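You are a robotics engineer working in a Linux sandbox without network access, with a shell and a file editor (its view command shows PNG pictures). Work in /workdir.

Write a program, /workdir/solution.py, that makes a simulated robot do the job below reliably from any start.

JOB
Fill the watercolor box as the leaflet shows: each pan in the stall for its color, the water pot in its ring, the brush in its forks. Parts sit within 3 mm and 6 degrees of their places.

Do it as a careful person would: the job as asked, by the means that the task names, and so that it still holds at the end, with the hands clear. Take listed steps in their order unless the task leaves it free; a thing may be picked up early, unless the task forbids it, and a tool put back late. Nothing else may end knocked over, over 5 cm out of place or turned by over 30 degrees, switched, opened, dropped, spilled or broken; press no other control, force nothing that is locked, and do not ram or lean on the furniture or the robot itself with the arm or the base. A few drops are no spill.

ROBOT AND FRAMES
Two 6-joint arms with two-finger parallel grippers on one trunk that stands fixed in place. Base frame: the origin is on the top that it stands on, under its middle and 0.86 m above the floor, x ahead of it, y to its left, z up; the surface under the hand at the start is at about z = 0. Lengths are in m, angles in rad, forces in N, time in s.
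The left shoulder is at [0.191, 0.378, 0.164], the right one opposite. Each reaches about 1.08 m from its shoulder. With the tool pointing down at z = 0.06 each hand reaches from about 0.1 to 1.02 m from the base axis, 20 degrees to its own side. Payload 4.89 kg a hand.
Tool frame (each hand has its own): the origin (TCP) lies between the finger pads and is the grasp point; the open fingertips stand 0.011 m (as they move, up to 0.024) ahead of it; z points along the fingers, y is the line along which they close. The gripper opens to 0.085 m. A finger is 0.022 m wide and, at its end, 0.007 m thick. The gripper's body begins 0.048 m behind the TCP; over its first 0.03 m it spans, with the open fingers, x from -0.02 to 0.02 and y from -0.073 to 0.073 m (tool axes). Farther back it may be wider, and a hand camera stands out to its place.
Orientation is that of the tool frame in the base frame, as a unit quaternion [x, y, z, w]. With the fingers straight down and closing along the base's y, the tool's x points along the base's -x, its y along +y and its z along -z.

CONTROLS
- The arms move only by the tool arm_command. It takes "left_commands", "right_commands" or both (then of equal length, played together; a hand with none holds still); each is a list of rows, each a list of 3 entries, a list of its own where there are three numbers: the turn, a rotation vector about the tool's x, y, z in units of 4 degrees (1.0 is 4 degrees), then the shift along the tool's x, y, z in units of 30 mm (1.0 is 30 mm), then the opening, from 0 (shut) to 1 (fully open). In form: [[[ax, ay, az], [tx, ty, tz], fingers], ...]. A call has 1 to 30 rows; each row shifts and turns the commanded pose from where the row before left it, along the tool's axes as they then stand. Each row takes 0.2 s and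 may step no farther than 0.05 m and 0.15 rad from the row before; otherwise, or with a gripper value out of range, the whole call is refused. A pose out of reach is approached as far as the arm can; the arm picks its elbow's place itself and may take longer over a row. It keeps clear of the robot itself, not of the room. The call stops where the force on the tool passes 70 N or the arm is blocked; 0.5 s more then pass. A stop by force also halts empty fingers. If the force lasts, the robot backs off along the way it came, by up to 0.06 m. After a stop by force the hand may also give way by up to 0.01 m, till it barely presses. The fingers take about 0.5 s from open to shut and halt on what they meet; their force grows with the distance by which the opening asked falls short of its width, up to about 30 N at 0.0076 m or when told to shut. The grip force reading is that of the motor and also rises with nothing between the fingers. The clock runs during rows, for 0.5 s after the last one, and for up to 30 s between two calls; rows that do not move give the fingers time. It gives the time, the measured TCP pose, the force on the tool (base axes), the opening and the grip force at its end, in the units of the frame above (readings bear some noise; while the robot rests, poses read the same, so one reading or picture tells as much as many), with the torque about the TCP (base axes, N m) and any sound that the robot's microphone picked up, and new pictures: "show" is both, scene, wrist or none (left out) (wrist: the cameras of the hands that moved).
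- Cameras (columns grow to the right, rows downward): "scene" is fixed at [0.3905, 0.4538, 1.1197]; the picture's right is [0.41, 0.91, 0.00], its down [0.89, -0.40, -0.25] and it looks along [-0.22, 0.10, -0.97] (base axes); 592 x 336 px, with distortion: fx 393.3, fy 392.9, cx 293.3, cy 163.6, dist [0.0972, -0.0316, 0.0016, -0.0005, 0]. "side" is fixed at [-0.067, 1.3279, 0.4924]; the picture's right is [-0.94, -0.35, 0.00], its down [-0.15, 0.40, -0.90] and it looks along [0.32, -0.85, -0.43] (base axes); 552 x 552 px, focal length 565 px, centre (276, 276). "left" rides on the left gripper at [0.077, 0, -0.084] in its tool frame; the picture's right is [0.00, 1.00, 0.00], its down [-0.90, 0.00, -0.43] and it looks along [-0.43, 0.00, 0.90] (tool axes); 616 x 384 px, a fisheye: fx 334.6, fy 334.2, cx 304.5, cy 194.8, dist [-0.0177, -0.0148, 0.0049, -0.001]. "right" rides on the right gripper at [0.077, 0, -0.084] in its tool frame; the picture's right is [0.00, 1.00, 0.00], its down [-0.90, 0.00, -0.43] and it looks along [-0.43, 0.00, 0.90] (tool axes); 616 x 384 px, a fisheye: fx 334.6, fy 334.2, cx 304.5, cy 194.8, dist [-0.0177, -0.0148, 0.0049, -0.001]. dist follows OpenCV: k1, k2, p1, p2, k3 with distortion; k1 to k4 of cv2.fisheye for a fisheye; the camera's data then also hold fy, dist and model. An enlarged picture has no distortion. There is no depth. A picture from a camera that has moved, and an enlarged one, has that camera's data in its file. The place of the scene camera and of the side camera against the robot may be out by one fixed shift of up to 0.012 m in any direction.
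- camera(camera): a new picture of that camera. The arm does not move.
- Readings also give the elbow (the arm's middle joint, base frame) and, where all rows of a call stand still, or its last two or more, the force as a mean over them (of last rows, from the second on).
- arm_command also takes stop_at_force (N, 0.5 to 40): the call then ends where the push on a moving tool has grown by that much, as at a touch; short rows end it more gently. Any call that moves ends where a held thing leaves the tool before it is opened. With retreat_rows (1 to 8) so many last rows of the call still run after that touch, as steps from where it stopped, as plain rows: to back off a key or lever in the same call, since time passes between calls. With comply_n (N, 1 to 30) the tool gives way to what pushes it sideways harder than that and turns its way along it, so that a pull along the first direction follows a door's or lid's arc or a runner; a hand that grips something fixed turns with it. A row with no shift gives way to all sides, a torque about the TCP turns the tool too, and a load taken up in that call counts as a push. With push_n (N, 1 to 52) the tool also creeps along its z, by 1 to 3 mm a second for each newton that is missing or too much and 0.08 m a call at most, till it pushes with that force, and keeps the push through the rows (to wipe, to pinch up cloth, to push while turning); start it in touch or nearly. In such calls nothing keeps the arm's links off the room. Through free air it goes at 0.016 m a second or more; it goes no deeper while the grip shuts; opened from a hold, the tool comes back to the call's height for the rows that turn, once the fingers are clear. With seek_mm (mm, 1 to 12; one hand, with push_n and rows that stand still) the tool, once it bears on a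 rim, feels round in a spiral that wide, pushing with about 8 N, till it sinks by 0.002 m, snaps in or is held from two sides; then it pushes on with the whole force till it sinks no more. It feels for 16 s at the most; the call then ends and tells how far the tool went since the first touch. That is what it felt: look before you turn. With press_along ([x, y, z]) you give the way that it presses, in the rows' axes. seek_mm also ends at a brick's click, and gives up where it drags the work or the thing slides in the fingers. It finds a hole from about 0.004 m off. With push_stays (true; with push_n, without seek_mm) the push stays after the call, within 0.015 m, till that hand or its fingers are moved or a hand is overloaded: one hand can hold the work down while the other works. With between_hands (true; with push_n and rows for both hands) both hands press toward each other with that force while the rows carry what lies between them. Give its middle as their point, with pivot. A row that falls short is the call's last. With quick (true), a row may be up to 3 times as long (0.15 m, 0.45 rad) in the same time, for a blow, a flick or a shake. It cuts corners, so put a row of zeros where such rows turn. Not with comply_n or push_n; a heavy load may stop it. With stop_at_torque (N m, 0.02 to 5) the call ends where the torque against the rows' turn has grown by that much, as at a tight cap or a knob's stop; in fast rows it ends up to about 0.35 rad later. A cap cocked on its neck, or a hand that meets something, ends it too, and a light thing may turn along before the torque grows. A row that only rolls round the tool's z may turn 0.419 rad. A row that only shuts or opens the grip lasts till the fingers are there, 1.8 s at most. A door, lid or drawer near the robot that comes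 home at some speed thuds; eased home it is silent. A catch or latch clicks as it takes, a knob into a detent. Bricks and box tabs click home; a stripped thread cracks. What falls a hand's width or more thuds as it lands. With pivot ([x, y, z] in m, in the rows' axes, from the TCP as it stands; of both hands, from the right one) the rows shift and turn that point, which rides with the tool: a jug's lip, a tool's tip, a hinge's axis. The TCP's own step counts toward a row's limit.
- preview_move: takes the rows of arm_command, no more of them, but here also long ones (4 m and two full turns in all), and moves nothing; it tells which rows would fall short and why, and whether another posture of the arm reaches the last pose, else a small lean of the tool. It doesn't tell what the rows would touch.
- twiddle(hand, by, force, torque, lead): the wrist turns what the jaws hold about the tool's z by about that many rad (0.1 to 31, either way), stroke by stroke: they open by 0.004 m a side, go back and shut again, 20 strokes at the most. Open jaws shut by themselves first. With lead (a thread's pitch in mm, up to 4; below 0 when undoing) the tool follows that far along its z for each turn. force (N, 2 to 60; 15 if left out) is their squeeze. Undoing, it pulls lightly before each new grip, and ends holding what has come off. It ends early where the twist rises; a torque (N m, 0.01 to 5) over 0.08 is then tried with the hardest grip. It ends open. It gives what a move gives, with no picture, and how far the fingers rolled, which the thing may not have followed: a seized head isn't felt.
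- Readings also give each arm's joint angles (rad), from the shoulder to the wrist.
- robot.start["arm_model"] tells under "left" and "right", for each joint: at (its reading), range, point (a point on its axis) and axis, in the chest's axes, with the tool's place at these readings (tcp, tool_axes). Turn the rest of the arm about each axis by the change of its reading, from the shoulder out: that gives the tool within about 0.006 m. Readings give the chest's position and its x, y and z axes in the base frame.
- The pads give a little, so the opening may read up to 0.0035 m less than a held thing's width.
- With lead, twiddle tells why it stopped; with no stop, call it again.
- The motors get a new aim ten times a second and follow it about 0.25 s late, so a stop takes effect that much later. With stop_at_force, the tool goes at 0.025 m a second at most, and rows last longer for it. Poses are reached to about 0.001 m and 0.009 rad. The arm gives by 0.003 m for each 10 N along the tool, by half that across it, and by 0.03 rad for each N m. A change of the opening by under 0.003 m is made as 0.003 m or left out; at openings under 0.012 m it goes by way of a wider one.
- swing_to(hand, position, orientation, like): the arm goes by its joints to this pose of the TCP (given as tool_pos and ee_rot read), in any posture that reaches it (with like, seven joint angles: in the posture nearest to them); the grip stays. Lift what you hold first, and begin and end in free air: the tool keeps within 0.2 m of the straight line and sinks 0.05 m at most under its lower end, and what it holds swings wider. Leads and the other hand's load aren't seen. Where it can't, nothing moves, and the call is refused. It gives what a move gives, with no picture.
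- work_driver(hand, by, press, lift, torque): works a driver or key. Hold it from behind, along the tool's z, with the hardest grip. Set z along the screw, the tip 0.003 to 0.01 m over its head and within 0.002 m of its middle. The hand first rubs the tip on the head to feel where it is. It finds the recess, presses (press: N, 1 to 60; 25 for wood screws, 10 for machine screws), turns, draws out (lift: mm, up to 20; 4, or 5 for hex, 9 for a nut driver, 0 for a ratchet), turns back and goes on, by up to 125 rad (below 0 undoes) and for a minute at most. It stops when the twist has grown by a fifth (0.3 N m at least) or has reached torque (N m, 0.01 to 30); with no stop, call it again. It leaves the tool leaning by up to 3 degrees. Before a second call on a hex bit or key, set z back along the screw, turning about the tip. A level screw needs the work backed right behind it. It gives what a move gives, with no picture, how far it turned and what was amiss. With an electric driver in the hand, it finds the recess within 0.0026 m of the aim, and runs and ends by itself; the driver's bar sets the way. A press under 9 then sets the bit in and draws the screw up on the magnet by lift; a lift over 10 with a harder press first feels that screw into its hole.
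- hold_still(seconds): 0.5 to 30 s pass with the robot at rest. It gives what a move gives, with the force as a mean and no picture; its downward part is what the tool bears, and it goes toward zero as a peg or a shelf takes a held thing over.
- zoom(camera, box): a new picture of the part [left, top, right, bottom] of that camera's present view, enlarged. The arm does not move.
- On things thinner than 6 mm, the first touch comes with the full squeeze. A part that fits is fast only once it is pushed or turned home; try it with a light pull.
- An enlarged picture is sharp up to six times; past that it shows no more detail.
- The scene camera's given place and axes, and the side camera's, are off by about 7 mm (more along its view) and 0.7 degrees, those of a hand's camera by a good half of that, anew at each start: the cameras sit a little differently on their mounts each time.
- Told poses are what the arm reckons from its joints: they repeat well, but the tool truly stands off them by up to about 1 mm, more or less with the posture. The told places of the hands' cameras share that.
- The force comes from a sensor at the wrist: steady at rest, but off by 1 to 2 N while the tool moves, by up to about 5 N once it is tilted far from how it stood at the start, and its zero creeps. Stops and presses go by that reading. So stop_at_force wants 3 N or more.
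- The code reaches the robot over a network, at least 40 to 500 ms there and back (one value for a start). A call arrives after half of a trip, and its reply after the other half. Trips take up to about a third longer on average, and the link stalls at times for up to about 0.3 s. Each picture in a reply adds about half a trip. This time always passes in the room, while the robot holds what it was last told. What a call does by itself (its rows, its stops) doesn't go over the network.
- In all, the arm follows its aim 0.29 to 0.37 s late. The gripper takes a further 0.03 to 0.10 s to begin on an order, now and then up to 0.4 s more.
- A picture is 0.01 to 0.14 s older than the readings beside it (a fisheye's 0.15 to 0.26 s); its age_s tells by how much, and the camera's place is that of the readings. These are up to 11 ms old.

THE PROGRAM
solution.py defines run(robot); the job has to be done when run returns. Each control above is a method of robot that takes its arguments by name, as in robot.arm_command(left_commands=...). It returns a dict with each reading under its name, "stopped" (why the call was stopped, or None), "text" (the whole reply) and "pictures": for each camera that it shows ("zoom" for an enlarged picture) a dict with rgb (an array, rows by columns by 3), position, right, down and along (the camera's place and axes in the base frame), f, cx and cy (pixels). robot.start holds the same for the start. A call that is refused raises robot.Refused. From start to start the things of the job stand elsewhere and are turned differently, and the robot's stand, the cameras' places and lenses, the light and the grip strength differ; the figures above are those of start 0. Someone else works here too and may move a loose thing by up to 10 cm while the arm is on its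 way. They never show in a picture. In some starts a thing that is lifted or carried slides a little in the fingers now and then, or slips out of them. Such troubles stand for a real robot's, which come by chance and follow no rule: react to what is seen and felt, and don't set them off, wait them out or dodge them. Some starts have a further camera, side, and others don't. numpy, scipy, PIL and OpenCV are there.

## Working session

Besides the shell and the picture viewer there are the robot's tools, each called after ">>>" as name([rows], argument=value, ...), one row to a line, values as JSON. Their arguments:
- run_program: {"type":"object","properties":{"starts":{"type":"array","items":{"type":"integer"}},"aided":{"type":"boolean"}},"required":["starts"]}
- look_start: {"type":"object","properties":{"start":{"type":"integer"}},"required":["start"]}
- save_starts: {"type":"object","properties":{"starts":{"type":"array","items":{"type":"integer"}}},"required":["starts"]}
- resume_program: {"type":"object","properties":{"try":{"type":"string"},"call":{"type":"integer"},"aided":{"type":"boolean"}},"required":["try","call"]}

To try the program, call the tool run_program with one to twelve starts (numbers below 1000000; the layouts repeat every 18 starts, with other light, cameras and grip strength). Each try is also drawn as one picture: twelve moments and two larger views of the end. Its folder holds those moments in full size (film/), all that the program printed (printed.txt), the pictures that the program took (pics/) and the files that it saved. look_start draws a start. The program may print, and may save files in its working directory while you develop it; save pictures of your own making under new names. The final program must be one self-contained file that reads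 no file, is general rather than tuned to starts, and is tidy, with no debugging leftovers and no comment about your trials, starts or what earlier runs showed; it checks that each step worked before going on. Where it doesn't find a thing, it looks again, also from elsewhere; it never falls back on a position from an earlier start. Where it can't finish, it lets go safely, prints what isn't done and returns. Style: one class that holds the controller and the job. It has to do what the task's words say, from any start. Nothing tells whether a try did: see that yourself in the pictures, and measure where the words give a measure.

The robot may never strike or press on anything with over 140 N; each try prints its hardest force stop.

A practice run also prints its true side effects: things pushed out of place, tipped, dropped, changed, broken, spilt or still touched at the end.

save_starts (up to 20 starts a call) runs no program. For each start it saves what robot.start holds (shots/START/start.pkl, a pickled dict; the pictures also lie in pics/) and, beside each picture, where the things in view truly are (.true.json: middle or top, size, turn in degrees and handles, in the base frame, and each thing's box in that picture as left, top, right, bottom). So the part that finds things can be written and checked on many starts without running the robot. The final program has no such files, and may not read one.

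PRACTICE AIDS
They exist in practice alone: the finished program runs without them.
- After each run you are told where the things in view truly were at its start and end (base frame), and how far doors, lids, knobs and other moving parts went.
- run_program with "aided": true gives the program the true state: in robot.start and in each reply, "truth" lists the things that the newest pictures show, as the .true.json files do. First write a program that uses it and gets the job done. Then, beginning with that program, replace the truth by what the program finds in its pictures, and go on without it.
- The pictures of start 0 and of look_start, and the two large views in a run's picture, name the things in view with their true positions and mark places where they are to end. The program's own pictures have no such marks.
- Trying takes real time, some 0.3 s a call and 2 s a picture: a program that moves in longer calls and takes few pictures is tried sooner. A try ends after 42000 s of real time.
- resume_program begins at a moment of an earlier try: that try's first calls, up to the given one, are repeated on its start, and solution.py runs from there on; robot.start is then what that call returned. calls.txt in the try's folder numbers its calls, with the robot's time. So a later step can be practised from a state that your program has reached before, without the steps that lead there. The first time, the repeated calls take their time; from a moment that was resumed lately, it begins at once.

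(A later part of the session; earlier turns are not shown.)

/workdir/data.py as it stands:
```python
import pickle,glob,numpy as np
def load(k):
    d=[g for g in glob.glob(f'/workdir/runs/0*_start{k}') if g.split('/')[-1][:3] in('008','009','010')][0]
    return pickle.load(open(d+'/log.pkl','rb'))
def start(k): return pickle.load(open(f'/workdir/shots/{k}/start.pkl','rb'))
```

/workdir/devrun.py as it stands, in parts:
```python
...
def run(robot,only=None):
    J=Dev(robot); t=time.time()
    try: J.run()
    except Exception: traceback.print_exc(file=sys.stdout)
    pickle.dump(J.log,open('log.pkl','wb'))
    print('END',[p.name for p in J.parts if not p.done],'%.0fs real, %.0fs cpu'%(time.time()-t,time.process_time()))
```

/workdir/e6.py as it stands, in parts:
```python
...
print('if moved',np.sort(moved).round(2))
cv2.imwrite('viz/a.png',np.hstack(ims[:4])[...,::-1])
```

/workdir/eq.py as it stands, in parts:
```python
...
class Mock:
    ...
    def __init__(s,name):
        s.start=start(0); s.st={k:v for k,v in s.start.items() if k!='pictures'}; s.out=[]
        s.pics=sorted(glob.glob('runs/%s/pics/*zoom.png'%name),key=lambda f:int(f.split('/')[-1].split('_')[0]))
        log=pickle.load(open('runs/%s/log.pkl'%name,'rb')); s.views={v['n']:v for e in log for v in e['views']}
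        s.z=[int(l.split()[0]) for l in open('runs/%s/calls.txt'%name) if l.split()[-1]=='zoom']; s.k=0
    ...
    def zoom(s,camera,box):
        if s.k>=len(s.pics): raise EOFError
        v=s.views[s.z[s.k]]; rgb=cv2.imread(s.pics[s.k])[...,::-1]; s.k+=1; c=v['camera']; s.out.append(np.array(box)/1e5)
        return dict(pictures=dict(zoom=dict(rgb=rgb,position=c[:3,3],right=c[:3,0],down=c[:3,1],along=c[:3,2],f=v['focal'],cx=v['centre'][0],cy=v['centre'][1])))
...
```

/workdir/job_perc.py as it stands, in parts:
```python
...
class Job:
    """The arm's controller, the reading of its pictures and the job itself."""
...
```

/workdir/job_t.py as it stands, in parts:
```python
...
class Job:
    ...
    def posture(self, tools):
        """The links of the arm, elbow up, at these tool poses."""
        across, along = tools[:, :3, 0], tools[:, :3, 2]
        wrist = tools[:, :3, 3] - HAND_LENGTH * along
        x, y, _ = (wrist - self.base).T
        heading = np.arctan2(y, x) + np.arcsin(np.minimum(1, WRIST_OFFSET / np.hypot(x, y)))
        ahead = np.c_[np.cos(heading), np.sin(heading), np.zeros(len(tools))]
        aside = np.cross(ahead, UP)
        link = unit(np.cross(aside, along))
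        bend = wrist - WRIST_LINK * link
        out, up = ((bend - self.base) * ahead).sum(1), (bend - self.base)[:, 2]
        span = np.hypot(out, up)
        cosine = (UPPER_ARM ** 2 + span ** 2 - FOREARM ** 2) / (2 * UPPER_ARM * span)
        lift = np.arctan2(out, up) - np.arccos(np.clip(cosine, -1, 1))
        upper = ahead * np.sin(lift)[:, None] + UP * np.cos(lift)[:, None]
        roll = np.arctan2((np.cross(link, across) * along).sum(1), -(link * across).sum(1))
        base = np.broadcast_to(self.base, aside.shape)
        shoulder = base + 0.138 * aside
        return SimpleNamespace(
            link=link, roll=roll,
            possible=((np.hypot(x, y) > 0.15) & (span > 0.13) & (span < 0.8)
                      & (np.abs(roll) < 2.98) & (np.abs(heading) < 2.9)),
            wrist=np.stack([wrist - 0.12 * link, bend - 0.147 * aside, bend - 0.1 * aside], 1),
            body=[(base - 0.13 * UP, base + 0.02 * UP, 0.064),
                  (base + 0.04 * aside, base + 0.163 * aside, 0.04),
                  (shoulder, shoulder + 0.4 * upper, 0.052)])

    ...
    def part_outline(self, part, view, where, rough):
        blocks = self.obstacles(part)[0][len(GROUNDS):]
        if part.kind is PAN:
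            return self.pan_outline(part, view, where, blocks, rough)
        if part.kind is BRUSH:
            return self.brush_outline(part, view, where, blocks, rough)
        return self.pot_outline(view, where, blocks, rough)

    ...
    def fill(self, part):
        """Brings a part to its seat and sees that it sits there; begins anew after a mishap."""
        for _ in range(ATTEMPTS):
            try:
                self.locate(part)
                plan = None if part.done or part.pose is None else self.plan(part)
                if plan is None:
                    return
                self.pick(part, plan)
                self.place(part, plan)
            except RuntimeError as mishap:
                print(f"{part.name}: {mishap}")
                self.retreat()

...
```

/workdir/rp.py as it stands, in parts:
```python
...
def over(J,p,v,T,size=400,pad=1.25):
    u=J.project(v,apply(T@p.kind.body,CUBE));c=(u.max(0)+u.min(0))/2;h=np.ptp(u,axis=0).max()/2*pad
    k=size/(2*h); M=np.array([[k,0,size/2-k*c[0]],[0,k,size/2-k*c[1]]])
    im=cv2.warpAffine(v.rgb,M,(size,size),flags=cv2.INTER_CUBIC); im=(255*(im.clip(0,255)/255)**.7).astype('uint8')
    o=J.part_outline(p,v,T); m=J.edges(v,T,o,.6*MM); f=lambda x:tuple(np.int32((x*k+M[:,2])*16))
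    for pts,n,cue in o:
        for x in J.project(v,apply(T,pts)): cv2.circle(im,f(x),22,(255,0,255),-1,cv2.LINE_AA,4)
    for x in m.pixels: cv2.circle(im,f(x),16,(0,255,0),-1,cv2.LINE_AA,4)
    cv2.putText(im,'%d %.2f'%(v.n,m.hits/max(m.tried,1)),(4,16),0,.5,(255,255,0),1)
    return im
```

```bash
cd /workdir && cat > eq3.py <<'EOF'
from eq import *
def go(a):
    m=importlib.import_module(a[0]); r=Mock(a[1])
    class K(m.Job):
        def find_box(s):
            m.Job.find_box(s); s.box=s.box.round(6); s.camera_fix=s.camera_fix.round(6)
    r.J=K(r); r.J.run(); return r.out
if __name__=='__main__':
    from multiprocessing import Pool
    for name in sys.argv[3:]:
        A,B=Pool(2).map(go,[(m,name) for m in sys.argv[1:3]])
        d=[np.abs(a-b).max() if len(a)==len(b) else 9 for a,b in zip(A,B)]
        print(name,len(A),len(B),'largest difference',max(d),'first >1e-4 at',next((i for i,x in enumerate(d) if x>1e-4),None),flush=True)
EOF
export OMP_NUM_THREADS=1 OPENBLAS_NUM_THREADS=1; time timeout 570 python eq3.py job_v6 job_t 020_start221 020_start220
```

```text
green pan: it isn't where it was
The box is filled.
green pan: it isn't where it was
The box is filled.
020_start221 351 351 largest difference 6.661338147750939e-16 first >1e-4 at None
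purple pan: it isn't where it was
orange pan: it isn't where it was
pink pan: it isn't where it was
red pan: it isn't where it was
The box is filled.
purple pan: it isn't where it was
orange pan: it isn't where it was
pink pan: it isn't where it was
red pan: it isn't where it was
The box is filled.
020_start220 320 320 largest difference 6.661338147750939e-16 first >1e-4 at None
real	4m19.296s
user	8m20.647s
sys	0m9.153s
```

```bash
cd /workdir && rm job_t.py && python - <<'E'
s=open('job.py').read()
def rep(a,b):
    global s
    assert s.count(a)==1,a
    s=s.replace(a,b)
rep("(span > 0.13)","(span > 0.151)")
rep("            except RuntimeError as mishap:","            except (RuntimeError, self.robot.Refused) as mishap:")
open('job.py','w').write(s)
r=open('rp.py').read().replace("J.part_outline(p,v,T)","J.part_outline(p,v,T,False)"); open('rp.py','w').write(r)
E
cp job.py job_v7.py; cp job.py solution.py; python -c "import solution"
```

```text
(no output)
```

>>> run_program(starts=[230,231,232,233,234,235,236,237,238,239,240,241])

```text
start 230: the program ran to its end; ended at 601 s after 292 calls; force stops 0; side effects: none; picture: runs/021_start230/film.png
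truly, at the start (base frame, m): paint pan middle [0.397, 0.351, 0.016], turned -88.0 degrees; paint pan middle [0.294, 0.726, 0.016], turned 91.0 degrees; paint pan middle [0.264, 0.249, 0.016], turned 44.0 degrees; paint pan middle [0.136, 0.718, 0.012], turned -179.0 degrees; paint pan middle [0.298, 0.771, 0.016], turned -119.0 degrees; paint pan middle [0.364, 0.218, 0.016], turned -172.0 degrees; paint pan middle [0.39, 0.798, 0.016], turned -73.0 degrees; paint pan middle [0.23, 0.308, 0.016], turned -153.0 degrees; paint pan middle [0.357, 0.661, 0.016], turned -72.0 degrees; paint pan middle [0.406, 0.276, 0.014], turned 131.0 degrees; water pot middle [0.157, 0.846, 0.021], turned -143.0 degrees; pocket brush middle [0.356, 0.308, 0.013], turned -90.0 degrees; airbrush colour cup middle [0.38, 0.91, 0.016], turned 90.0 degrees; airbrush colour cup middle [0.38, 0.97, 0.016], turned 90.0 degrees; yellow t-shirt middle [0.242, 0.97, 0.032], its own corners (two of the hem, then the upper outer ends) [[0.186, 0.932, 0.001], [0.226, 0.953, 0.001], [0.322, 0.922, 0.005], [0.203, 1.061, 0.001]], the middle of its top edge [0.318, 1.017, 0.009], 23% lying open; ultrasonic run key middle [0.471, 0.858, 0.03], slid to -0.0 (shut 0.0, open 0.004)
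truly, at the end (base frame, m): paint pan middle [0.262, 0.603, 0.02], turned -89.0 degrees; paint pan middle [0.262, 0.575, 0.02], turned 90.0 degrees; paint pan middle [0.262, 0.547, 0.02], turned 90.0 degrees; paint pan middle [0.263, 0.519, 0.02], turned -90.0 degrees; paint pan middle [0.262, 0.492, 0.02], turned -90.0 degrees; paint pan middle [0.201, 0.603, 0.02], turned -90.0 degrees; paint pan middle [0.2, 0.575, 0.02], turned 90.0 degrees; paint pan middle [0.2, 0.547, 0.02], turned -90.0 degrees; paint pan middle [0.2, 0.519, 0.02], turned -90.0 degrees; paint pan middle [0.2, 0.491, 0.02], turned -90.0 degrees; water pot middle [0.255, 0.444, 0.029], turned 16.0 degrees; pocket brush middle [0.232, 0.533, 0.028], turned -90.0 degrees; watercolor box middle [0.28, 0.519, 0.02], turned -90.0 degrees; watercolor parts board middle [0.28, 0.52, 0.006], turned -90.0 degrees; watercolor leaflet middle [0.552, 0.548, 0.133], turned -86.0 degrees; airbrush colour cup middle [0.38, 0.91, 0.016], turned 90.0 degrees
truly, parts that move: ultrasonic run key slides from 0 (shut) to 4 (open) mm: -0 at the start, -0 to -0 on the way, -0 at the end; brush spinner crank turns from 0 (shut) to 360 (open) degrees: 0 at the start, 0 to 0 on the way, 0 at the end
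The box is filled.

start 231: the program ran to its end; ended at 841 s after 348 calls; force stops 0; side effects: none; picture: runs/021_start231/film.png
truly, at the start (base frame, m): paint pan middle [0.325, 0.216, 0.016], turned 104.0 degrees; paint pan middle [0.294, 0.771, 0.016], turned -151.0 degrees; paint pan middle [0.234, 0.225, 0.016], turned -89.0 degrees; paint pan middle [0.3, 0.85, 0.012], turned 90.0 degrees; paint pan middle [0.413, 0.704, 0.012], turned 90.0 degrees; paint pan middle [0.152, 0.219, 0.014], turned -43.0 degrees; paint pan middle [0.24, 0.82, 0.016], turned 72.0 degrees; paint pan middle [0.244, 0.358, 0.016], turned 152.0 degrees; paint pan middle [0.373, 0.796, 0.016], turned -144.0 degrees; paint pan middle [0.408, 0.309, 0.014], turned -151.0 degrees; water pot middle [0.353, 0.701, 0.025], turned -115.0 degrees; pocket brush middle [0.356, 0.308, 0.013], turned -90.0 degrees; ink bottle middle [0.767, 0.063, 0.321], turned -89.0 degrees; ink bottle middle [0.762, 0.113, 0.321], turned -71.0 degrees; ink bottle middle [0.78, -0.007, 0.321], turned -59.0 degrees; yellow t-shirt middle [0.242, 0.97, 0.032], its own corners (two of the hem, then the upper outer ends) [[0.186, 0.932, 0.001], [0.226, 0.953, 0.001], [0.322, 0.922, 0.005], [0.203, 1.061, 0.001]], the middle of its top edge [0.318, 1.017, 0.009], 23% lying open
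truly, at the end (base frame, m): paint pan middle [0.262, 0.604, 0.02], turned -90.0 degrees; paint pan middle [0.262, 0.575, 0.02], turned 90.0 degrees; paint pan middle [0.262, 0.547, 0.02], turned 90.0 degrees; paint pan middle [0.262, 0.52, 0.02], turned -90.0 degrees; paint pan middle [0.263, 0.491, 0.02], turned -90.0 degrees; paint pan middle [0.2, 0.604, 0.02], turned 90.0 degrees; paint pan middle [0.2, 0.575, 0.02], turned 90.0 degrees; paint pan middle [0.2, 0.547, 0.02], turned -90.0 degrees; paint pan middle [0.201, 0.519, 0.02], turned 90.0 degrees; paint pan middle [0.201, 0.491, 0.02], turned 90.0 degrees; water pot middle [0.256, 0.444, 0.029], turned -173.0 degrees; pocket brush middle [0.231, 0.532, 0.028], turned -91.0 degrees; watercolor box middle [0.281, 0.519, 0.02], turned -90.0 degrees; watercolor parts board middle [0.28, 0.52, 0.006], turned -90.0 degrees; airbrush colour cup middle [0.38, 0.91, 0.016], turned 90.0 degrees; yellow t-shirt middle [0.242, 0.97, 0.03], its own corners (two of the hem, then the upper outer ends) [[0.186, 0.932, 0.001], [0.226, 0.953, 0.002], [0.322, 0.922, 0.005], [0.203, 1.061, 0.001]], the middle of its top edge [0.318, 1.017, 0.009], 24% lying open
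truly, parts that move: brush spinner crank turns from 0 (shut) to 360 (open) degrees: 0 at the start, 0 to 0 on the way, 0 at the end; ultrasonic run key slides from 0 (shut) to 4 (open) mm: -0 at the start, -0 to -0 on the way, -0 at the end
purple pan: it isn't held as it should be
The box is filled.

start 232: the program ran to its end; ended at 769 s after 323 calls; force stops 0; side effects: none; picture: runs/021_start232/film.png
truly, at the start (base frame, m): paint pan middle [0.303, 0.235, 0.016], turned 79.0 degrees; paint pan middle [0.349, 0.789, 0.016], turned -115.0 degrees; paint pan middle [0.15, 0.312, 0.013], turned 149.0 degrees; paint pan middle [0.412, 0.657, 0.013], turned 77.0 degrees; paint pan middle [0.257, 0.67, 0.016], turned 147.0 degrees; paint pan middle [0.412, 0.247, 0.013], turned -80.0 degrees; paint pan middle [0.146, 0.835, 0.012], turned -61.0 degrees; paint pan middle [0.285, 0.376, 0.016], turned 111.0 degrees; paint pan middle [0.276, 0.803, 0.016], turned 99.0 degrees; paint pan middle [0.252, 0.194, 0.012], turned 8.0 degrees; water pot middle [0.337, 0.711, 0.025], turned 106.0 degrees; pocket brush middle [0.356, 0.308, 0.013], turned -90.0 degrees; airbrush colour cup middle [0.38, 0.91, 0.016], turned 90.0 degrees; airbrush colour cup middle [0.38, 0.97, 0.016], turned 90.0 degrees; ultrasonic run key middle [0.471, 0.858, 0.03], slid to -0.0 (shut 0.0, open 0.004); yellow t-shirt middle [0.242, 0.97, 0.032], its own corners (two of the hem, then the upper outer ends) [[0.186, 0.932, 0.001], [0.226, 0.953, 0.001], [0.322, 0.922, 0.005], [0.203, 1.061, 0.001]], the middle of its top edge [0.318, 1.017, 0.009], 23% lying open
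truly, at the end (base frame, m): paint pan middle [0.262, 0.604, 0.02], turned 90.0 degrees; paint pan middle [0.262, 0.576, 0.02], turned -89.0 degrees; paint pan middle [0.262, 0.547, 0.02], turned -90.0 degrees; paint pan middle [0.262, 0.52, 0.02], turned -90.0 degrees; paint pan middle [0.262, 0.492, 0.02], turned -90.0 degrees; paint pan middle [0.2, 0.603, 0.02], turned -90.0 degrees; paint pan middle [0.2, 0.576, 0.02], turned 90.0 degrees; paint pan middle [0.2, 0.548, 0.02], turned -90.0 degrees; paint pan middle [0.2, 0.519, 0.02], turned -90.0 degrees; paint pan middle [0.2, 0.492, 0.02], turned -90.0 degrees; water pot middle [0.255, 0.445, 0.029], turned 60.0 degrees; pocket brush middle [0.23, 0.533, 0.028], turned -90.0 degrees; watercolor box middle [0.28, 0.52, 0.02], turned -90.0 degrees; watercolor parts board middle [0.28, 0.52, 0.006], turned -90.0 degrees; painting bench top left drawer middle [0.277, 0.68, -0.13], slid to 0.0 (shut 0.0, open 0.601); airbrush colour cup middle [0.38, 0.91, 0.016], turned 90.0 degrees
truly, parts that move: ultrasonic run key slides from 0 (shut) to 4 (open) mm: -0 at the start, -0 to -0 on the way, -0 at the end; brush spinner crank turns from 0 (shut) to 360 (open) degrees: 0 at the start, 0 to 0 on the way, 0 at the end; painting bench top left drawer slides from 0 (shut) to 601 (open) mm: 0 at the start, 0 to 0 on the way, 0 at the end; painting bench top right drawer slides from 0 (shut) to 601 (open) mm: 0 at the start, 0 to 0 on the way, 0 at the end
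The box is filled.

start 233: the program ran to its end; ended at 870 s after 374 calls; force stops 0; side effects: none; picture: runs/021_start233/film.png
truly, at the start (base frame, m): paint pan middle [0.165, 0.2, 0.013], turned 4.0 degrees; paint pan middle [0.145, 0.716, 0.012], turned -155.0 degrees; paint pan middle [0.195, 0.254, 0.016], turned 96.0 degrees; paint pan middle [0.348, 0.783, 0.016], turned 179.0 degrees; paint pan middle [0.264, 0.84, 0.013], turned -27.0 degrees; paint pan middle [0.215, 0.362, 0.016], turned 122.0 degrees; paint pan middle [0.248, 0.783, 0.016], turned 171.0 degrees; paint pan middle [0.289, 0.281, 0.016], turned -159.0 degrees; paint pan middle [0.258, 0.661, 0.016], turned -46.0 degrees; paint pan middle [0.41, 0.358, 0.012], turned 0.0 degrees; water pot middle [0.349, 0.846, 0.021], turned 16.0 degrees; pocket brush middle [0.356, 0.308, 0.013], turned -90.0 degrees; airbrush colour cup middle [0.38, 0.91, 0.016], turned 90.0 degrees; airbrush colour cup middle [0.38, 0.97, 0.016], turned 90.0 degrees; ultrasonic run key middle [0.471, 0.858, 0.03], slid to -0.0 (shut 0.0, open 0.004); yellow t-shirt middle [0.242, 0.97, 0.032], its own corners (two of the hem, then the upper outer ends) [[0.186, 0.932, 0.001], [0.226, 0.953, 0.001], [0.322, 0.922, 0.005], [0.203, 1.061, 0.001]], the middle of its top edge [0.318, 1.017, 0.009], 23% lying open
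truly, at the end (base frame, m): paint pan middle [0.262, 0.604, 0.02], turned -90.0 degrees; paint pan middle [0.261, 0.576, 0.02], turned 90.0 degrees; paint pan middle [0.261, 0.548, 0.02], turned -90.0 degrees; paint pan middle [0.261, 0.52, 0.02], turned -90.0 degrees; paint pan middle [0.262, 0.492, 0.02], turned 90.0 degrees; paint pan middle [0.199, 0.604, 0.02], turned -90.0 degrees; paint pan middle [0.2, 0.576, 0.02], turned 90.0 degrees; paint pan middle [0.199, 0.548, 0.02], turned -90.0 degrees; paint pan middle [0.199, 0.52, 0.02], turned 90.0 degrees; paint pan middle [0.2, 0.492, 0.02], turned -90.0 degrees; water pot middle [0.255, 0.445, 0.029], turned 121.0 degrees; pocket brush middle [0.23, 0.533, 0.028], turned -91.0 degrees; watercolor box middle [0.28, 0.52, 0.02], turned -90.0 degrees; watercolor parts board middle [0.28, 0.52, 0.006], turned -90.0 degrees; airbrush colour cup middle [0.38, 0.91, 0.016], turned 90.0 degrees; yellow t-shirt middle [0.242, 0.97, 0.032], its own corners (two of the hem, then the upper outer ends) [[0.186, 0.932, 0.001], [0.226, 0.953, 0.001], [0.322, 0.922, 0.005], [0.203, 1.061, 0.001]], the middle of its top edge [0.318, 1.017, 0.009], 23% lying open
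truly, parts that move: ultrasonic run key slides from 0 (shut) to 4 (open) mm: -0 at the start, -0 to -0 on the way, -0 at the end; brush spinner crank turns from 0 (shut) to 360 (open) degrees: 0 at the start, 0 to 0 on the way, 0 at the end; paint shaker switch turns from 0 (shut) to 36 (open) degrees: -0 at the start, -0 to -0 on the way, -0 at the end; paint shaker cup turns from 0 (shut) to 360 (open) degrees: -0 at the start, -0 to -0 on the way, -0 at the end
The box is filled.

start 234: the program ran to its end; ended at 687 s after 327 calls; force stops 0; side effects: none; picture: runs/021_start234/film.png
truly, at the start (base frame, m): paint pan middle [0.253, 0.667, 0.016], turned 130.0 degrees; paint pan middle [0.352, 0.668, 0.016], turned 97.0 degrees; paint pan middle [0.269, 0.22, 0.016], turned -75.0 degrees; paint pan middle [0.144, 0.762, 0.008], turned -3.0 degrees; paint pan middle [0.328, 0.8, 0.016], turned 77.0 degrees; paint pan middle [0.233, 0.312, 0.016], turned 23.0 degrees; paint pan middle [0.223, 0.803, 0.016], turned 164.0 degrees; paint pan middle [0.177, 0.222, 0.016], turned -161.0 degrees; paint pan middle [0.148, 0.834, 0.013], turned -101.0 degrees; paint pan middle [0.291, 0.346, 0.016], turned -149.0 degrees; water pot middle [0.266, 0.73, 0.025], turned 52.0 degrees; pocket brush middle [0.356, 0.308, 0.013], turned -90.0 degrees; airbrush colour cup middle [0.38, 0.91, 0.016], turned 90.0 degrees; airbrush colour cup middle [0.38, 0.97, 0.016], turned 90.0 degrees; yellow t-shirt middle [0.242, 0.97, 0.032], its own corners (two of the hem, then the upper outer ends) [[0.186, 0.932, 0.001], [0.226, 0.953, 0.001], [0.322, 0.922, 0.005], [0.203, 1.061, 0.001]], the middle of its top edge [0.318, 1.017, 0.009], 23%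 lying open; ultrasonic run key middle [0.471, 0.858, 0.03], slid to -0.0 (shut 0.0, open 0.004)
truly, at the end (base frame, m): paint pan middle [0.262, 0.603, 0.02], turned 90.0 degrees; paint pan middle [0.262, 0.575, 0.02], turned 90.0 degrees; paint pan middle [0.262, 0.547, 0.02], turned 90.0 degrees; paint pan middle [0.262, 0.52, 0.02], turned 90.0 degrees; paint pan middle [0.262, 0.491, 0.02], turned -90.0 degrees; paint pan middle [0.2, 0.603, 0.02], turned 90.0 degrees; paint pan middle [0.2, 0.575, 0.02], turned 90.0 degrees; paint pan middle [0.2, 0.547, 0.02], turned -89.0 degrees; paint pan middle [0.2, 0.519, 0.02], turned 90.0 degrees; paint pan middle [0.2, 0.491, 0.02], turned -90.0 degrees; water pot middle [0.255, 0.444, 0.029], turned 5.0 degrees; pocket brush middle [0.231, 0.532, 0.028], turned -90.0 degrees; watercolor box middle [0.28, 0.52, 0.02], turned -90.0 degrees; watercolor parts board middle [0.28, 0.52, 0.006], turned -90.0 degrees; painting bench top left drawer middle [0.277, 0.68, -0.13], slid to 0.0 (shut 0.0, open 0.601); watercolor leaflet middle [0.535, 0.554, 0.133], turned -85.0 degrees
truly, parts that move: ultrasonic run key slides from 0 (shut) to 4 (open) mm: -0 at the start, -0 to -0 on the way, -0 at the end; brush spinner crank turns from 0 (shut) to 360 (open) degrees: 0 at the start, 0 to 0 on the way, 0 at the end; painting bench top left drawer slides from 0 (shut) to 601 (open) mm: 0 at the start, 0 to 0 on the way, 0 at the end; painting bench top right drawer slides from 0 (shut) to 601 (open) mm: 0 at the start, 0 to 0 on the way, 0 at the end; painting bench bottom left drawer slides from 0 (shut) to 601 (open) mm: 0 at the start, 0 to 0 on the way, 0 at the end; painting bench bottom right drawer slides from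 0 (shut) to 601 (open) mm: 0 at the start, 0 to 0 on the way, 0 at the end
orange pan: it isn't where it was
The box is filled.

start 235: the program ran to its end; ended at 676 s after 306 calls; force stops 0; side effects: none; picture: runs/021_start235/film.png
truly, at the start (base frame, m): paint pan middle [0.214, 0.228, 0.016], turned 162.0 degrees; paint pan middle [0.351, 0.66, 0.016], turned -14.0 degrees; paint pan middle [0.159, 0.197, 0.013], turned 2.0 degrees; paint pan middle [0.336, 0.735, 0.016], turned -139.0 degrees; paint pan middle [0.21, 0.765, 0.016], turned 97.0 degrees; paint pan middle [0.15, 0.303, 0.013], turned -65.0 degrees; paint pan middle [0.405, 0.82, 0.015], turned -149.0 degrees; paint pan middle [0.219, 0.276, 0.016], turned -104.0 degrees; paint pan middle [0.278, 0.844, 0.013], turned 40.0 degrees; paint pan middle [0.205, 0.368, 0.016], turned -85.0 degrees; water pot middle [0.19, 0.829, 0.025], turned 98.0 degrees; pocket brush middle [0.356, 0.308, 0.013], turned -90.0 degrees; watercolor leaflet middle [0.558, 0.507, 0.133], turned -95.0 degrees; glass mulling slab middle [0.52, -0.05, 0.005], turned -90.0 degrees; glass muller middle [0.33, -0.05, 0.05], turned 90.0 degrees; watercolor box middle [0.28, 0.52, 0.02], turned -90.0 degrees
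truly, at the end (base frame, m): paint pan middle [0.262, 0.604, 0.02], turned -90.0 degrees; paint pan middle [0.261, 0.575, 0.02], turned -90.0 degrees; paint pan middle [0.262, 0.548, 0.02], turned 90.0 degrees; paint pan middle [0.262, 0.519, 0.02], turned -90.0 degrees; paint pan middle [0.262, 0.491, 0.02], turned -90.0 degrees; paint pan middle [0.2, 0.604, 0.02], turned 90.0 degrees; paint pan middle [0.2, 0.576, 0.02], turned 90.0 degrees; paint pan middle [0.2, 0.548, 0.02], turned 90.0 degrees; paint pan middle [0.2, 0.519, 0.02], turned -90.0 degrees; paint pan middle [0.2, 0.492, 0.02], turned -90.0 degrees; water pot middle [0.255, 0.445, 0.029], turned 32.0 degrees; pocket brush middle [0.23, 0.532, 0.028], turned -90.0 degrees; watercolor box middle [0.28, 0.52, 0.02], turned -90.0 degrees; watercolor parts board middle [0.28, 0.52, 0.006], turned -90.0 degrees; airbrush colour cup middle [0.38, 0.91, 0.016], turned 90.0 degrees; yellow t-shirt middle [0.242, 0.97, 0.032], its own corners (two of the hem, then the upper outer ends) [[0.186, 0.932, 0.001], [0.226, 0.953, 0.001], [0.322, 0.922, 0.005], [0.203, 1.061, 0.001]], the middle of its top edge [0.318, 1.017, 0.009], 23% lying open
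truly, parts that move: brush spinner crank turns from 0 (shut) to 360 (open) degrees: 0 at the start, 0 to 0 on the way, 0 at the end; ultrasonic run key slides from 0 (shut) to 4 (open) mm: -0 at the start, -0 to -0 on the way, -0 at the end
The box is filled.

start 236: the program ran to its end; ended at 811 s after 345 calls; force stops 0; side effects: none; picture: runs/021_start236/film.png
truly, at the start (base frame, m): paint pan middle [0.225, 0.313, 0.016], turned -25.0 degrees; paint pan middle [0.41, 0.721, 0.013], turned -36.0 degrees; paint pan middle [0.15, 0.217, 0.013], turned 111.0 degrees; paint pan middle [0.175, 0.814, 0.016], turned -180.0 degrees; paint pan middle [0.33, 0.669, 0.016], turned -126.0 degrees; paint pan middle [0.406, 0.371, 0.014], turned 56.0 degrees; paint pan middle [0.385, 0.798, 0.016], turned 148.0 degrees; paint pan middle [0.229, 0.197, 0.013], turned 37.0 degrees; paint pan middle [0.346, 0.733, 0.016], turned -127.0 degrees; paint pan middle [0.164, 0.315, 0.016], turned -80.0 degrees; water pot middle [0.315, 0.822, 0.025], turned 26.0 degrees; pocket brush middle [0.356, 0.308, 0.013], turned -90.0 degrees; watercolor leaflet middle [0.552, 0.565, 0.133], turned -94.0 degrees; watercolor box middle [0.28, 0.52, 0.02], turned -90.0 degrees; watercolor parts board middle [0.28, 0.52, 0.006], turned -90.0 degrees; ink bottle middle [0.762, 0.113, 0.321], turned -71.0 degrees
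truly, at the end (base frame, m): paint pan middle [0.262, 0.603, 0.02], turned 89.0 degrees; paint pan middle [0.261, 0.575, 0.02], turned 90.0 degrees; paint pan middle [0.262, 0.548, 0.02], turned -90.0 degrees; paint pan middle [0.261, 0.519, 0.02], turned -90.0 degrees; paint pan middle [0.262, 0.491, 0.02], turned 90.0 degrees; paint pan middle [0.2, 0.603, 0.02], turned 90.0 degrees; paint pan middle [0.199, 0.575, 0.02], turned -90.0 degrees; paint pan middle [0.199, 0.547, 0.02], turned 90.0 degrees; paint pan middle [0.2, 0.519, 0.02], turned 90.0 degrees; paint pan middle [0.2, 0.491, 0.02], turned -90.0 degrees; water pot middle [0.255, 0.444, 0.029], turned -17.0 degrees; pocket brush middle [0.231, 0.532, 0.028], turned -90.0 degrees; watercolor box middle [0.28, 0.519, 0.02], turned -90.0 degrees; watercolor parts board middle [0.28, 0.52, 0.006], turned -90.0 degrees; watercolor leaflet middle [0.552, 0.565, 0.133], turned -94.0 degrees; airbrush colour cup middle [0.38, 0.91, 0.016], turned 90.0 degrees
truly, parts that move: brush spinner crank turns from 0 (shut) to 360 (open) degrees: 0 at the start, 0 to 0 on the way, 0 at the end; ultrasonic run key slides from 0 (shut) to 4 (open) mm: -0 at the start, -0 to -0 on the way, -0 at the end
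blue pan: it isn't held as it should be
water pot: it isn't held as it should be
The box is filled.

start 237: the program ran to its end; ended at 729 s after 321 calls; force stops 0; side effects: none; picture: runs/021_start237/film.png
truly, at the start (base frame, m): paint pan middle [0.412, 0.238, 0.013], turned -140.0 degrees; paint pan middle [0.24, 0.847, 0.012], turned 63.0 degrees; paint pan middle [0.336, 0.203, 0.014], turned -163.0 degrees; paint pan middle [0.334, 0.73, 0.016], turned -12.0 degrees; paint pan middle [0.413, 0.715, 0.008], turned -178.0 degrees; paint pan middle [0.146, 0.22, 0.013], turned 65.0 degrees; paint pan middle [0.415, 0.84, 0.008], turned 58.0 degrees; paint pan middle [0.309, 0.272, 0.016], turned -94.0 degrees; paint pan middle [0.301, 0.668, 0.016], turned -96.0 degrees; paint pan middle [0.228, 0.202, 0.014], turned -40.0 degrees; water pot middle [0.212, 0.672, 0.025], turned -118.0 degrees; pocket brush middle [0.356, 0.308, 0.013], turned -90.0 degrees; ink bottle middle [0.767, 0.063, 0.321], turned -89.0 degrees; ink bottle middle [0.762, 0.113, 0.321], turned -71.0 degrees; ink bottle middle [0.78, -0.007, 0.321], turned -59.0 degrees; glass mulling slab middle [0.52, -0.05, 0.005], turned -90.0 degrees
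truly, at the end (base frame, m): paint pan middle [0.262, 0.604, 0.02], turned 90.0 degrees; paint pan middle [0.262, 0.575, 0.02], turned -90.0 degrees; paint pan middle [0.262, 0.547, 0.02], turned -90.0 degrees; paint pan middle [0.263, 0.519, 0.02], turned -90.0 degrees; paint pan middle [0.262, 0.491, 0.02], turned -89.0 degrees; paint pan middle [0.2, 0.603, 0.02], turned -90.0 degrees; paint pan middle [0.2, 0.575, 0.02], turned -90.0 degrees; paint pan middle [0.2, 0.547, 0.02], turned 90.0 degrees; paint pan middle [0.2, 0.519, 0.02], turned -90.0 degrees; paint pan middle [0.2, 0.491, 0.02], turned -89.0 degrees; water pot middle [0.254, 0.445, 0.029], turned -164.0 degrees; pocket brush middle [0.232, 0.532, 0.028], turned -89.0 degrees; watercolor box middle [0.28, 0.519, 0.02], turned -90.0 degrees; watercolor parts board middle [0.28, 0.52, 0.006], turned -90.0 degrees; painting bench top left drawer middle [0.277, 0.68, -0.13], slid to 0.0 (shut 0.0, open 0.601); airbrush colour cup middle [0.38, 0.91, 0.016], turned 90.0 degrees
truly, parts that move: brush spinner crank turns from 0 (shut) to 360 (open) degrees: 0 at the start, 0 to 0 on the way, 0 at the end; ultrasonic run key slides from 0 (shut) to 4 (open) mm: -0 at the start, -0 to -0 on the way, -0 at the end; painting bench top left drawer slides from 0 (shut) to 601 (open) mm: 0 at the start, 0 to 0 on the way, 0 at the end; painting bench top right drawer slides from 0 (shut) to 601 (open) mm: 0 at the start, 0 to 0 on the way, 0 at the end; painting bench bottom left drawer slides from 0 (shut) to 601 (open) mm: 0 at the start, 0 to 0 on the way, 0 at the end; painting bench bottom right drawer slides from 0 (shut) to 601 (open) mm: 0 at the start, 0 to 0 on the way, 0 at the end
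The box is filled.

start 238: the program ran to its end; ended at 871 s after 358 calls; force stops 0; side effects: none; picture: runs/021_start238/film.png
truly, at the start (base frame, m): paint pan middle [0.291, 0.288, 0.016], turned 31.0 degrees; paint pan middle [0.163, 0.769, 0.016], turned -89.0 degrees; paint pan middle [0.238, 0.216, 0.016], turned -77.0 degrees; paint pan middle [0.343, 0.672, 0.016], turned -173.0 degrees; paint pan middle [0.145, 0.838, 0.008], turned -16.0 degrees; paint pan middle [0.15, 0.286, 0.012], turned -180.0 degrees; paint pan middle [0.264, 0.824, 0.016], turned -134.0 degrees; paint pan middle [0.166, 0.233, 0.016], turned -135.0 degrees; paint pan middle [0.365, 0.821, 0.016], turned 120.0 degrees; paint pan middle [0.294, 0.689, 0.016], turned -71.0 degrees; water pot middle [0.183, 0.697, 0.025], turned 127.0 degrees; pocket brush middle [0.356, 0.308, 0.013], turned -90.0 degrees; rinsing jar middle [0.49, 0.23, 0.05], turned 90.0 degrees; airbrush colour cup middle [0.38, 0.91, 0.016], turned 90.0 degrees; ink bottle middle [0.762, 0.113, 0.321], turned -71.0 degrees; ink bottle middle [0.767, 0.063, 0.321], turned -89.0 degrees
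truly, at the end (base frame, m): paint pan middle [0.262, 0.604, 0.02], turned 90.0 degrees; paint pan middle [0.262, 0.576, 0.02], turned -90.0 degrees; paint pan middle [0.262, 0.548, 0.02], turned 90.0 degrees; paint pan middle [0.262, 0.52, 0.02], turned -90.0 degrees; paint pan middle [0.262, 0.492, 0.02], turned -90.0 degrees; paint pan middle [0.2, 0.604, 0.02], turned -90.0 degrees; paint pan middle [0.2, 0.576, 0.02], turned -90.0 degrees; paint pan middle [0.2, 0.548, 0.02], turned 90.0 degrees; paint pan middle [0.2, 0.52, 0.02], turned 90.0 degrees; paint pan middle [0.2, 0.492, 0.02], turned -90.0 degrees; water pot middle [0.254, 0.445, 0.029], turned 52.0 degrees; pocket brush middle [0.232, 0.533, 0.028], turned -89.0 degrees; watercolor box middle [0.28, 0.52, 0.02], turned -90.0 degrees; watercolor parts board middle [0.28, 0.52, 0.006], turned -90.0 degrees; watercolor leaflet middle [0.549, 0.552, 0.133], turned -97.0 degrees; airbrush colour cup middle [0.38, 0.91, 0.016], turned 90.0 degrees
truly, parts that move: ultrasonic run key slides from 0 (shut) to 4 (open) mm: -0 at the start, -0 to -0 on the way, -0 at the end; brush spinner crank turns from 0 (shut) to 360 (open) degrees: 0 at the start, 0 to 0 on the way, 0 at the end
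The box is filled.

start 239: the program ran to its end; ended at 995 s after 429 calls; force stops 0; side effects: none; picture: runs/021_start239/film.png
truly, at the start (base frame, m): paint pan middle [0.317, 0.256, 0.016], turned 30.0 degrees; paint pan middle [0.213, 0.799, 0.016], turned 50.0 degrees; paint pan middle [0.404, 0.25, 0.015], turned -74.0 degrees; paint pan middle [0.413, 0.78, 0.012], turned 1.0 degrees; paint pan middle [0.205, 0.672, 0.016], turned -88.0 degrees; paint pan middle [0.163, 0.217, 0.016], turned -70.0 degrees; paint pan middle [0.344, 0.747, 0.016], turned 98.0 degrees; paint pan middle [0.413, 0.347, 0.013], turned 59.0 degrees; paint pan middle [0.257, 0.687, 0.016], turned 70.0 degrees; paint pan middle [0.241, 0.381, 0.016], turned -73.0 degrees; water pot middle [0.311, 0.807, 0.025], turned -54.0 degrees; pocket brush middle [0.356, 0.308, 0.013], turned -90.0 degrees; watercolor leaflet middle [0.566, 0.513, 0.133], turned -88.0 degrees; watercolor box middle [0.28, 0.52, 0.02], turned -90.0 degrees; watercolor parts board middle [0.28, 0.52, 0.006], turned -90.0 degrees; rinsing jar middle [0.49, 0.23, 0.05], turned 90.0 degrees
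truly, at the end (base frame, m): paint pan middle [0.261, 0.604, 0.02], turned 90.0 degrees; paint pan middle [0.261, 0.576, 0.02], turned -90.0 degrees; paint pan middle [0.261, 0.548, 0.02], turned 90.0 degrees; paint pan middle [0.261, 0.52, 0.02], turned -90.0 degrees; paint pan middle [0.261, 0.492, 0.02], turned -90.0 degrees; paint pan middle [0.199, 0.603, 0.02], turned 90.0 degrees; paint pan middle [0.199, 0.575, 0.02], turned 90.0 degrees; paint pan middle [0.199, 0.548, 0.02], turned 91.0 degrees; paint pan middle [0.199, 0.52, 0.02], turned 90.0 degrees; paint pan middle [0.199, 0.491, 0.02], turned -90.0 degrees; water pot middle [0.255, 0.445, 0.029], turned -102.0 degrees; pocket brush middle [0.23, 0.532, 0.028], turned -91.0 degrees; watercolor box middle [0.279, 0.52, 0.02], turned -90.0 degrees; watercolor parts board middle [0.279, 0.52, 0.006], turned -90.0 degrees; painting bench top left drawer middle [0.277, 0.68, -0.13], slid to 0.0 (shut 0.0, open 0.601); airbrush colour cup middle [0.38, 0.91, 0.016], turned 90.0 degrees
truly, parts that move: brush spinner crank turns from 0 (shut) to 360 (open) degrees: 0 at the start, 0 to 0 on the way, 0 at the end; painting bench top left drawer slides from 0 (shut) to 601 (open) mm: 0 at the start, 0 to 0 on the way, 0 at the end; ultrasonic run key slides from 0 (shut) to 4 (open) mm: -0 at the start, -0 to -0 on the way, -0 at the end; painting bench bottom right drawer slides from 0 (shut) to 601 (open) mm: 0 at the start, 0 to 0 on the way, 0 at the end
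The box is filled.

start 240: the program ran to its end; ended at 1327 s after 533 calls; force stops 0; side effects: none; picture: runs/021_start240/film.png
truly, at the start (base frame, m): paint pan middle [0.275, 0.368, 0.016], turned -98.0 degrees; paint pan middle [0.234, 0.759, 0.016], turned 44.0 degrees; paint pan middle [0.273, 0.206, 0.015], turned 160.0 degrees; paint pan middle [0.357, 0.673, 0.016], turned -9.0 degrees; paint pan middle [0.145, 0.799, 0.012], turned -10.0 degrees; paint pan middle [0.305, 0.302, 0.016], turned -68.0 degrees; paint pan middle [0.321, 0.775, 0.016], turned 75.0 degrees; paint pan middle [0.208, 0.318, 0.016], turned 131.0 degrees; paint pan middle [0.214, 0.68, 0.016], turned -115.0 degrees; paint pan middle [0.182, 0.226, 0.016], turned -158.0 degrees; water pot middle [0.282, 0.838, 0.023], turned 8.0 degrees; pocket brush middle [0.356, 0.308, 0.013], turned -90.0 degrees; airbrush colour cup middle [0.38, 0.91, 0.016], turned 90.0 degrees; glass mulling slab middle [0.52, -0.05, 0.005], turned -90.0 degrees; airbrush colour cup middle [0.38, 0.97, 0.016], turned 90.0 degrees; ultrasonic run key middle [0.471, 0.858, 0.03], slid to -0.0 (shut 0.0, open 0.004)
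truly, at the end (base frame, m): paint pan middle [0.262, 0.603, 0.02], turned 90.0 degrees; paint pan middle [0.262, 0.575, 0.02], turned -90.0 degrees; paint pan middle [0.262, 0.547, 0.02], turned 90.0 degrees; paint pan middle [0.262, 0.519, 0.02], turned 90.0 degrees; paint pan middle [0.262, 0.491, 0.02], turned 90.0 degrees; paint pan middle [0.2, 0.604, 0.02], turned 90.0 degrees; paint pan middle [0.2, 0.575, 0.02], turned 90.0 degrees; paint pan middle [0.199, 0.547, 0.02], turned -90.0 degrees; paint pan middle [0.2, 0.519, 0.02], turned -90.0 degrees; paint pan middle [0.2, 0.491, 0.02], turned -90.0 degrees; water pot middle [0.254, 0.444, 0.029], turned -175.0 degrees; pocket brush middle [0.23, 0.532, 0.028], turned -91.0 degrees; watercolor box middle [0.28, 0.519, 0.02], turned -90.0 degrees; watercolor parts board middle [0.28, 0.52, 0.006], turned -90.0 degrees; painting bench top left drawer middle [0.277, 0.68, -0.13], slid to 0.0 (shut 0.0, open 0.601); watercolor leaflet middle [0.549, 0.567, 0.133], turned -85.0 degrees
truly, parts that move: ultrasonic run key slides from 0 (shut) to 4 (open) mm: -0 at the start, -0 to -0 on the way, -0 at the end; brush spinner crank turns from 0 (shut) to 360 (open) degrees: 0 at the start, 0 to 0 on the way, 0 at the end; painting bench top left drawer slides from 0 (shut) to 601 (open) mm: 0 at the start, 0 to 0 on the way, 0 at the end; painting bench top right drawer slides from 0 (shut) to 601 (open) mm: 0 at the start, 0 to 0 on the way, 0 at the end; painting bench bottom left drawer slides from 0 (shut) to 601 (open) mm: 0 at the start, 0 to 0 on the way, 0 at the end; painting bench bottom right drawer slides from 0 (shut) to 601 (open) mm: 0 at the start, 0 to 0 on the way, 0 at the end
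purple pan: it isn't where it was
The box is filled.

start 241: the program ran to its end; ended at 652 s after 313 calls; force stops 0; side effects: none; picture: runs/021_start241/film.png
truly, at the start (base frame, m): paint pan middle [0.244, 0.374, 0.016], turned 172.0 degrees; paint pan middle [0.41, 0.758, 0.013], turned 60.0 degrees; paint pan middle [0.295, 0.204, 0.014], turned -50.0 degrees; paint pan middle [0.246, 0.761, 0.016], turned 153.0 degrees; paint pan middle [0.243, 0.825, 0.016], turned -173.0 degrees; paint pan middle [0.273, 0.284, 0.016], turned -116.0 degrees; paint pan middle [0.393, 0.672, 0.016], turned -106.0 degrees; paint pan middle [0.221, 0.197, 0.013], turned -122.0 degrees; paint pan middle [0.307, 0.789, 0.016], turned -160.0 degrees; paint pan middle [0.182, 0.339, 0.016], turned 154.0 degrees; water pot middle [0.306, 0.676, 0.025], turned 123.0 degrees; pocket brush middle [0.356, 0.308, 0.013], turned -90.0 degrees; yellow t-shirt middle [0.242, 0.97, 0.032], its own corners (two of the hem, then the upper outer ends) [[0.186, 0.932, 0.001], [0.226, 0.953, 0.001], [0.322, 0.922, 0.005], [0.203, 1.061, 0.001]], the middle of its top edge [0.318, 1.017, 0.009], 23% lying open; airbrush colour cup middle [0.38, 0.91, 0.016], turned 90.0 degrees; airbrush colour cup middle [0.38, 0.97, 0.016], turned 90.0 degrees; glass muller middle [0.33, -0.05, 0.05], turned 90.0 degrees
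truly, at the end (base frame, m): paint pan middle [0.262, 0.603, 0.02], turned -90.0 degrees; paint pan middle [0.262, 0.575, 0.02], turned -89.0 degrees; paint pan middle [0.262, 0.548, 0.02], turned -90.0 degrees; paint pan middle [0.263, 0.52, 0.02], turned -90.0 degrees; paint pan middle [0.263, 0.491, 0.02], turned 90.0 degrees; paint pan middle [0.201, 0.603, 0.02], turned -89.0 degrees; paint pan middle [0.2, 0.575, 0.02], turned 90.0 degrees; paint pan middle [0.201, 0.547, 0.02], turned -90.0 degrees; paint pan middle [0.201, 0.519, 0.02], turned 90.0 degrees; paint pan middle [0.2, 0.491, 0.02], turned 90.0 degrees; water pot middle [0.256, 0.444, 0.029], turned 71.0 degrees; pocket brush middle [0.232, 0.532, 0.028], turned -89.0 degrees; watercolor box middle [0.28, 0.519, 0.02], turned -90.0 degrees; watercolor parts board middle [0.28, 0.52, 0.006], turned -90.0 degrees; airbrush colour cup middle [0.38, 0.91, 0.016], turned 90.0 degrees; yellow t-shirt middle [0.242, 0.97, 0.032], its own corners (two of the hem, then the upper outer ends) [[0.186, 0.932, 0.001], [0.226, 0.953, 0.001], [0.322, 0.922, 0.005], [0.203, 1.061, 0.001]], the middle of its top edge [0.318, 1.017, 0.009], 23% lying open
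truly, parts that move: brush spinner crank turns from 0 (shut) to 360 (open) degrees: 0 at the start, 0 to 0 on the way, 0 at the end; ultrasonic run key slides from 0 (shut) to 4 (open) mm: -0 at the start, -0 to -0 on the way, -0 at the end
The box is filled.
```

```bash
cd /workdir && cmp job.py solution.py; ls runs/021_start240 runs/021_start240/film; sed -n 1,6p runs/021_start240/calls.txt; cat runs/021_start240/printed.txt
```

```text
runs/021_start240:
calls.txt
film
film.png
pics
printed.txt
solution.py

runs/021_start240/film:
00_0s.png
01_27s.png
02_130s.png
03_202s.png
04_267s.png
05_344s.png
06_440s.png
07_552s.png
08_686s.png
09_900s.png
10_1113s.png
11_1327s.png
1 3.1 s arm_command
2 6.5 s arm_command
3 6.5 s zoom
4 8.8 s arm_command
5 8.9 s zoom
6 12.1 s arm_command
purple pan: it isn't where it was
The box is filled.
```

View /workdir/runs/021_start240/film.png

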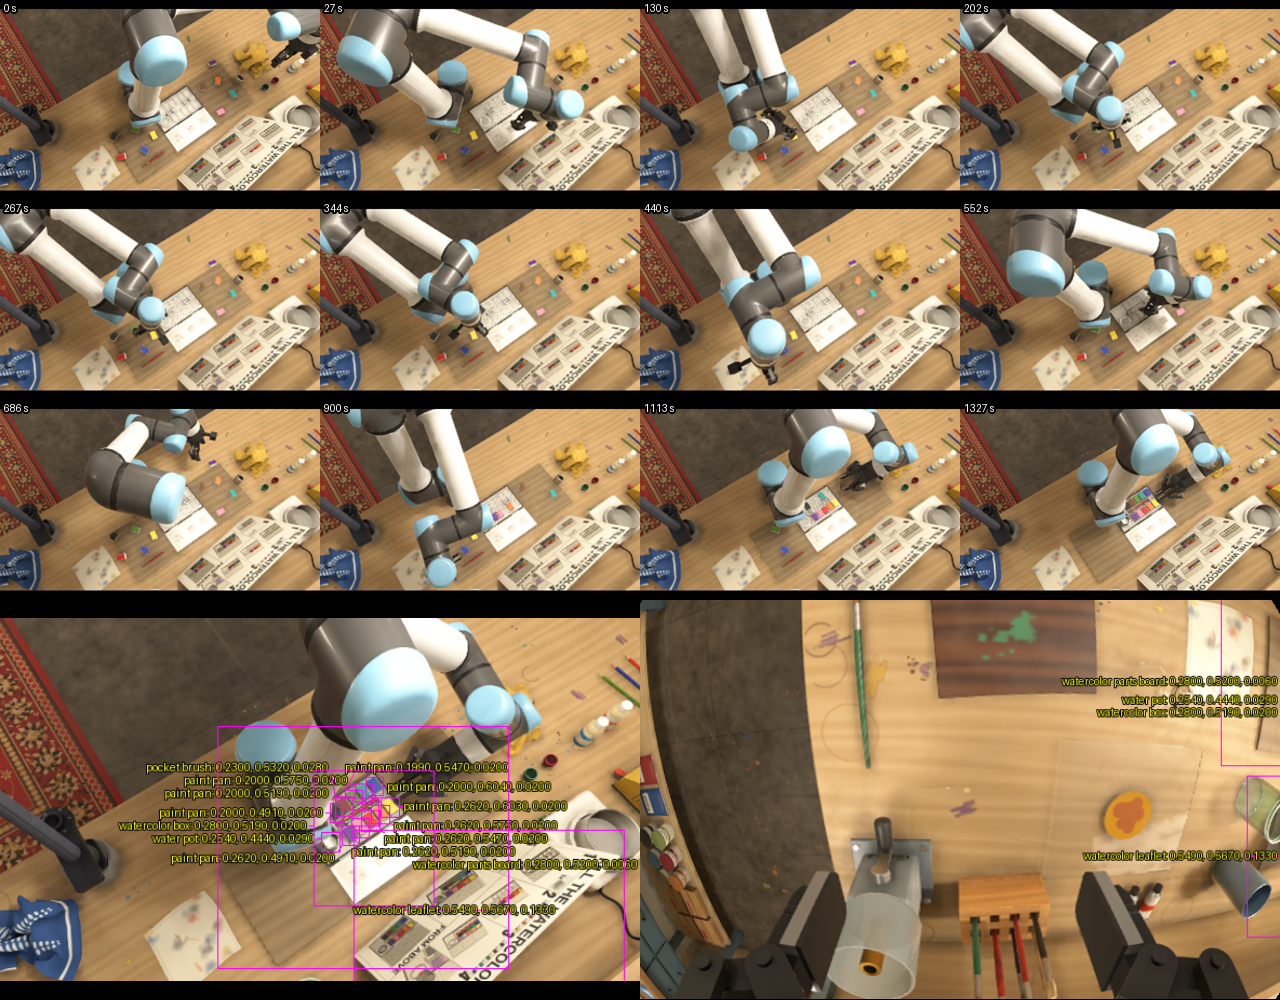

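```bash
cd /workdir && python - <<'E'
import glob,cv2,numpy as np
d='runs/021_start240'
z=[(int(l.split()[0]),float(l.split()[1])) for l in open(d+'/calls.txt') if l.split()[-1]=='zoom']
P=sorted(glob.glob(d+'/pics/*zoom.png'),key=lambda f:int(f.split('/')[-1].split('_')[0]))
print(len(z),len(P))
T=[]
for (n,t),f in list(zip(z,P))[8:128:2]:
    im=cv2.imread(f); k=min(150/im.shape[1],150/im.shape[0]); im=cv2.resize(im,None,fx=k,fy=k,interpolation=cv2.INTER_AREA)
    c=np.zeros((150,150,3),np.uint8); c[:im.shape[0],:im.shape[1]]=im[:150,:150]; cv2.putText(c,'%d %ds'%(n,t),(2,12),0,.4,(0,255,255),1); T.append(c)
cv2.imwrite('viz/a.png',np.vstack([np.hstack(T[i:i+10]) for i in range(0,60,10)]))
E
ls runs/021_start240/pics | head -4
```

```text
221 221
000_left.json
000_left.png
000_right.json
000_right.png
```

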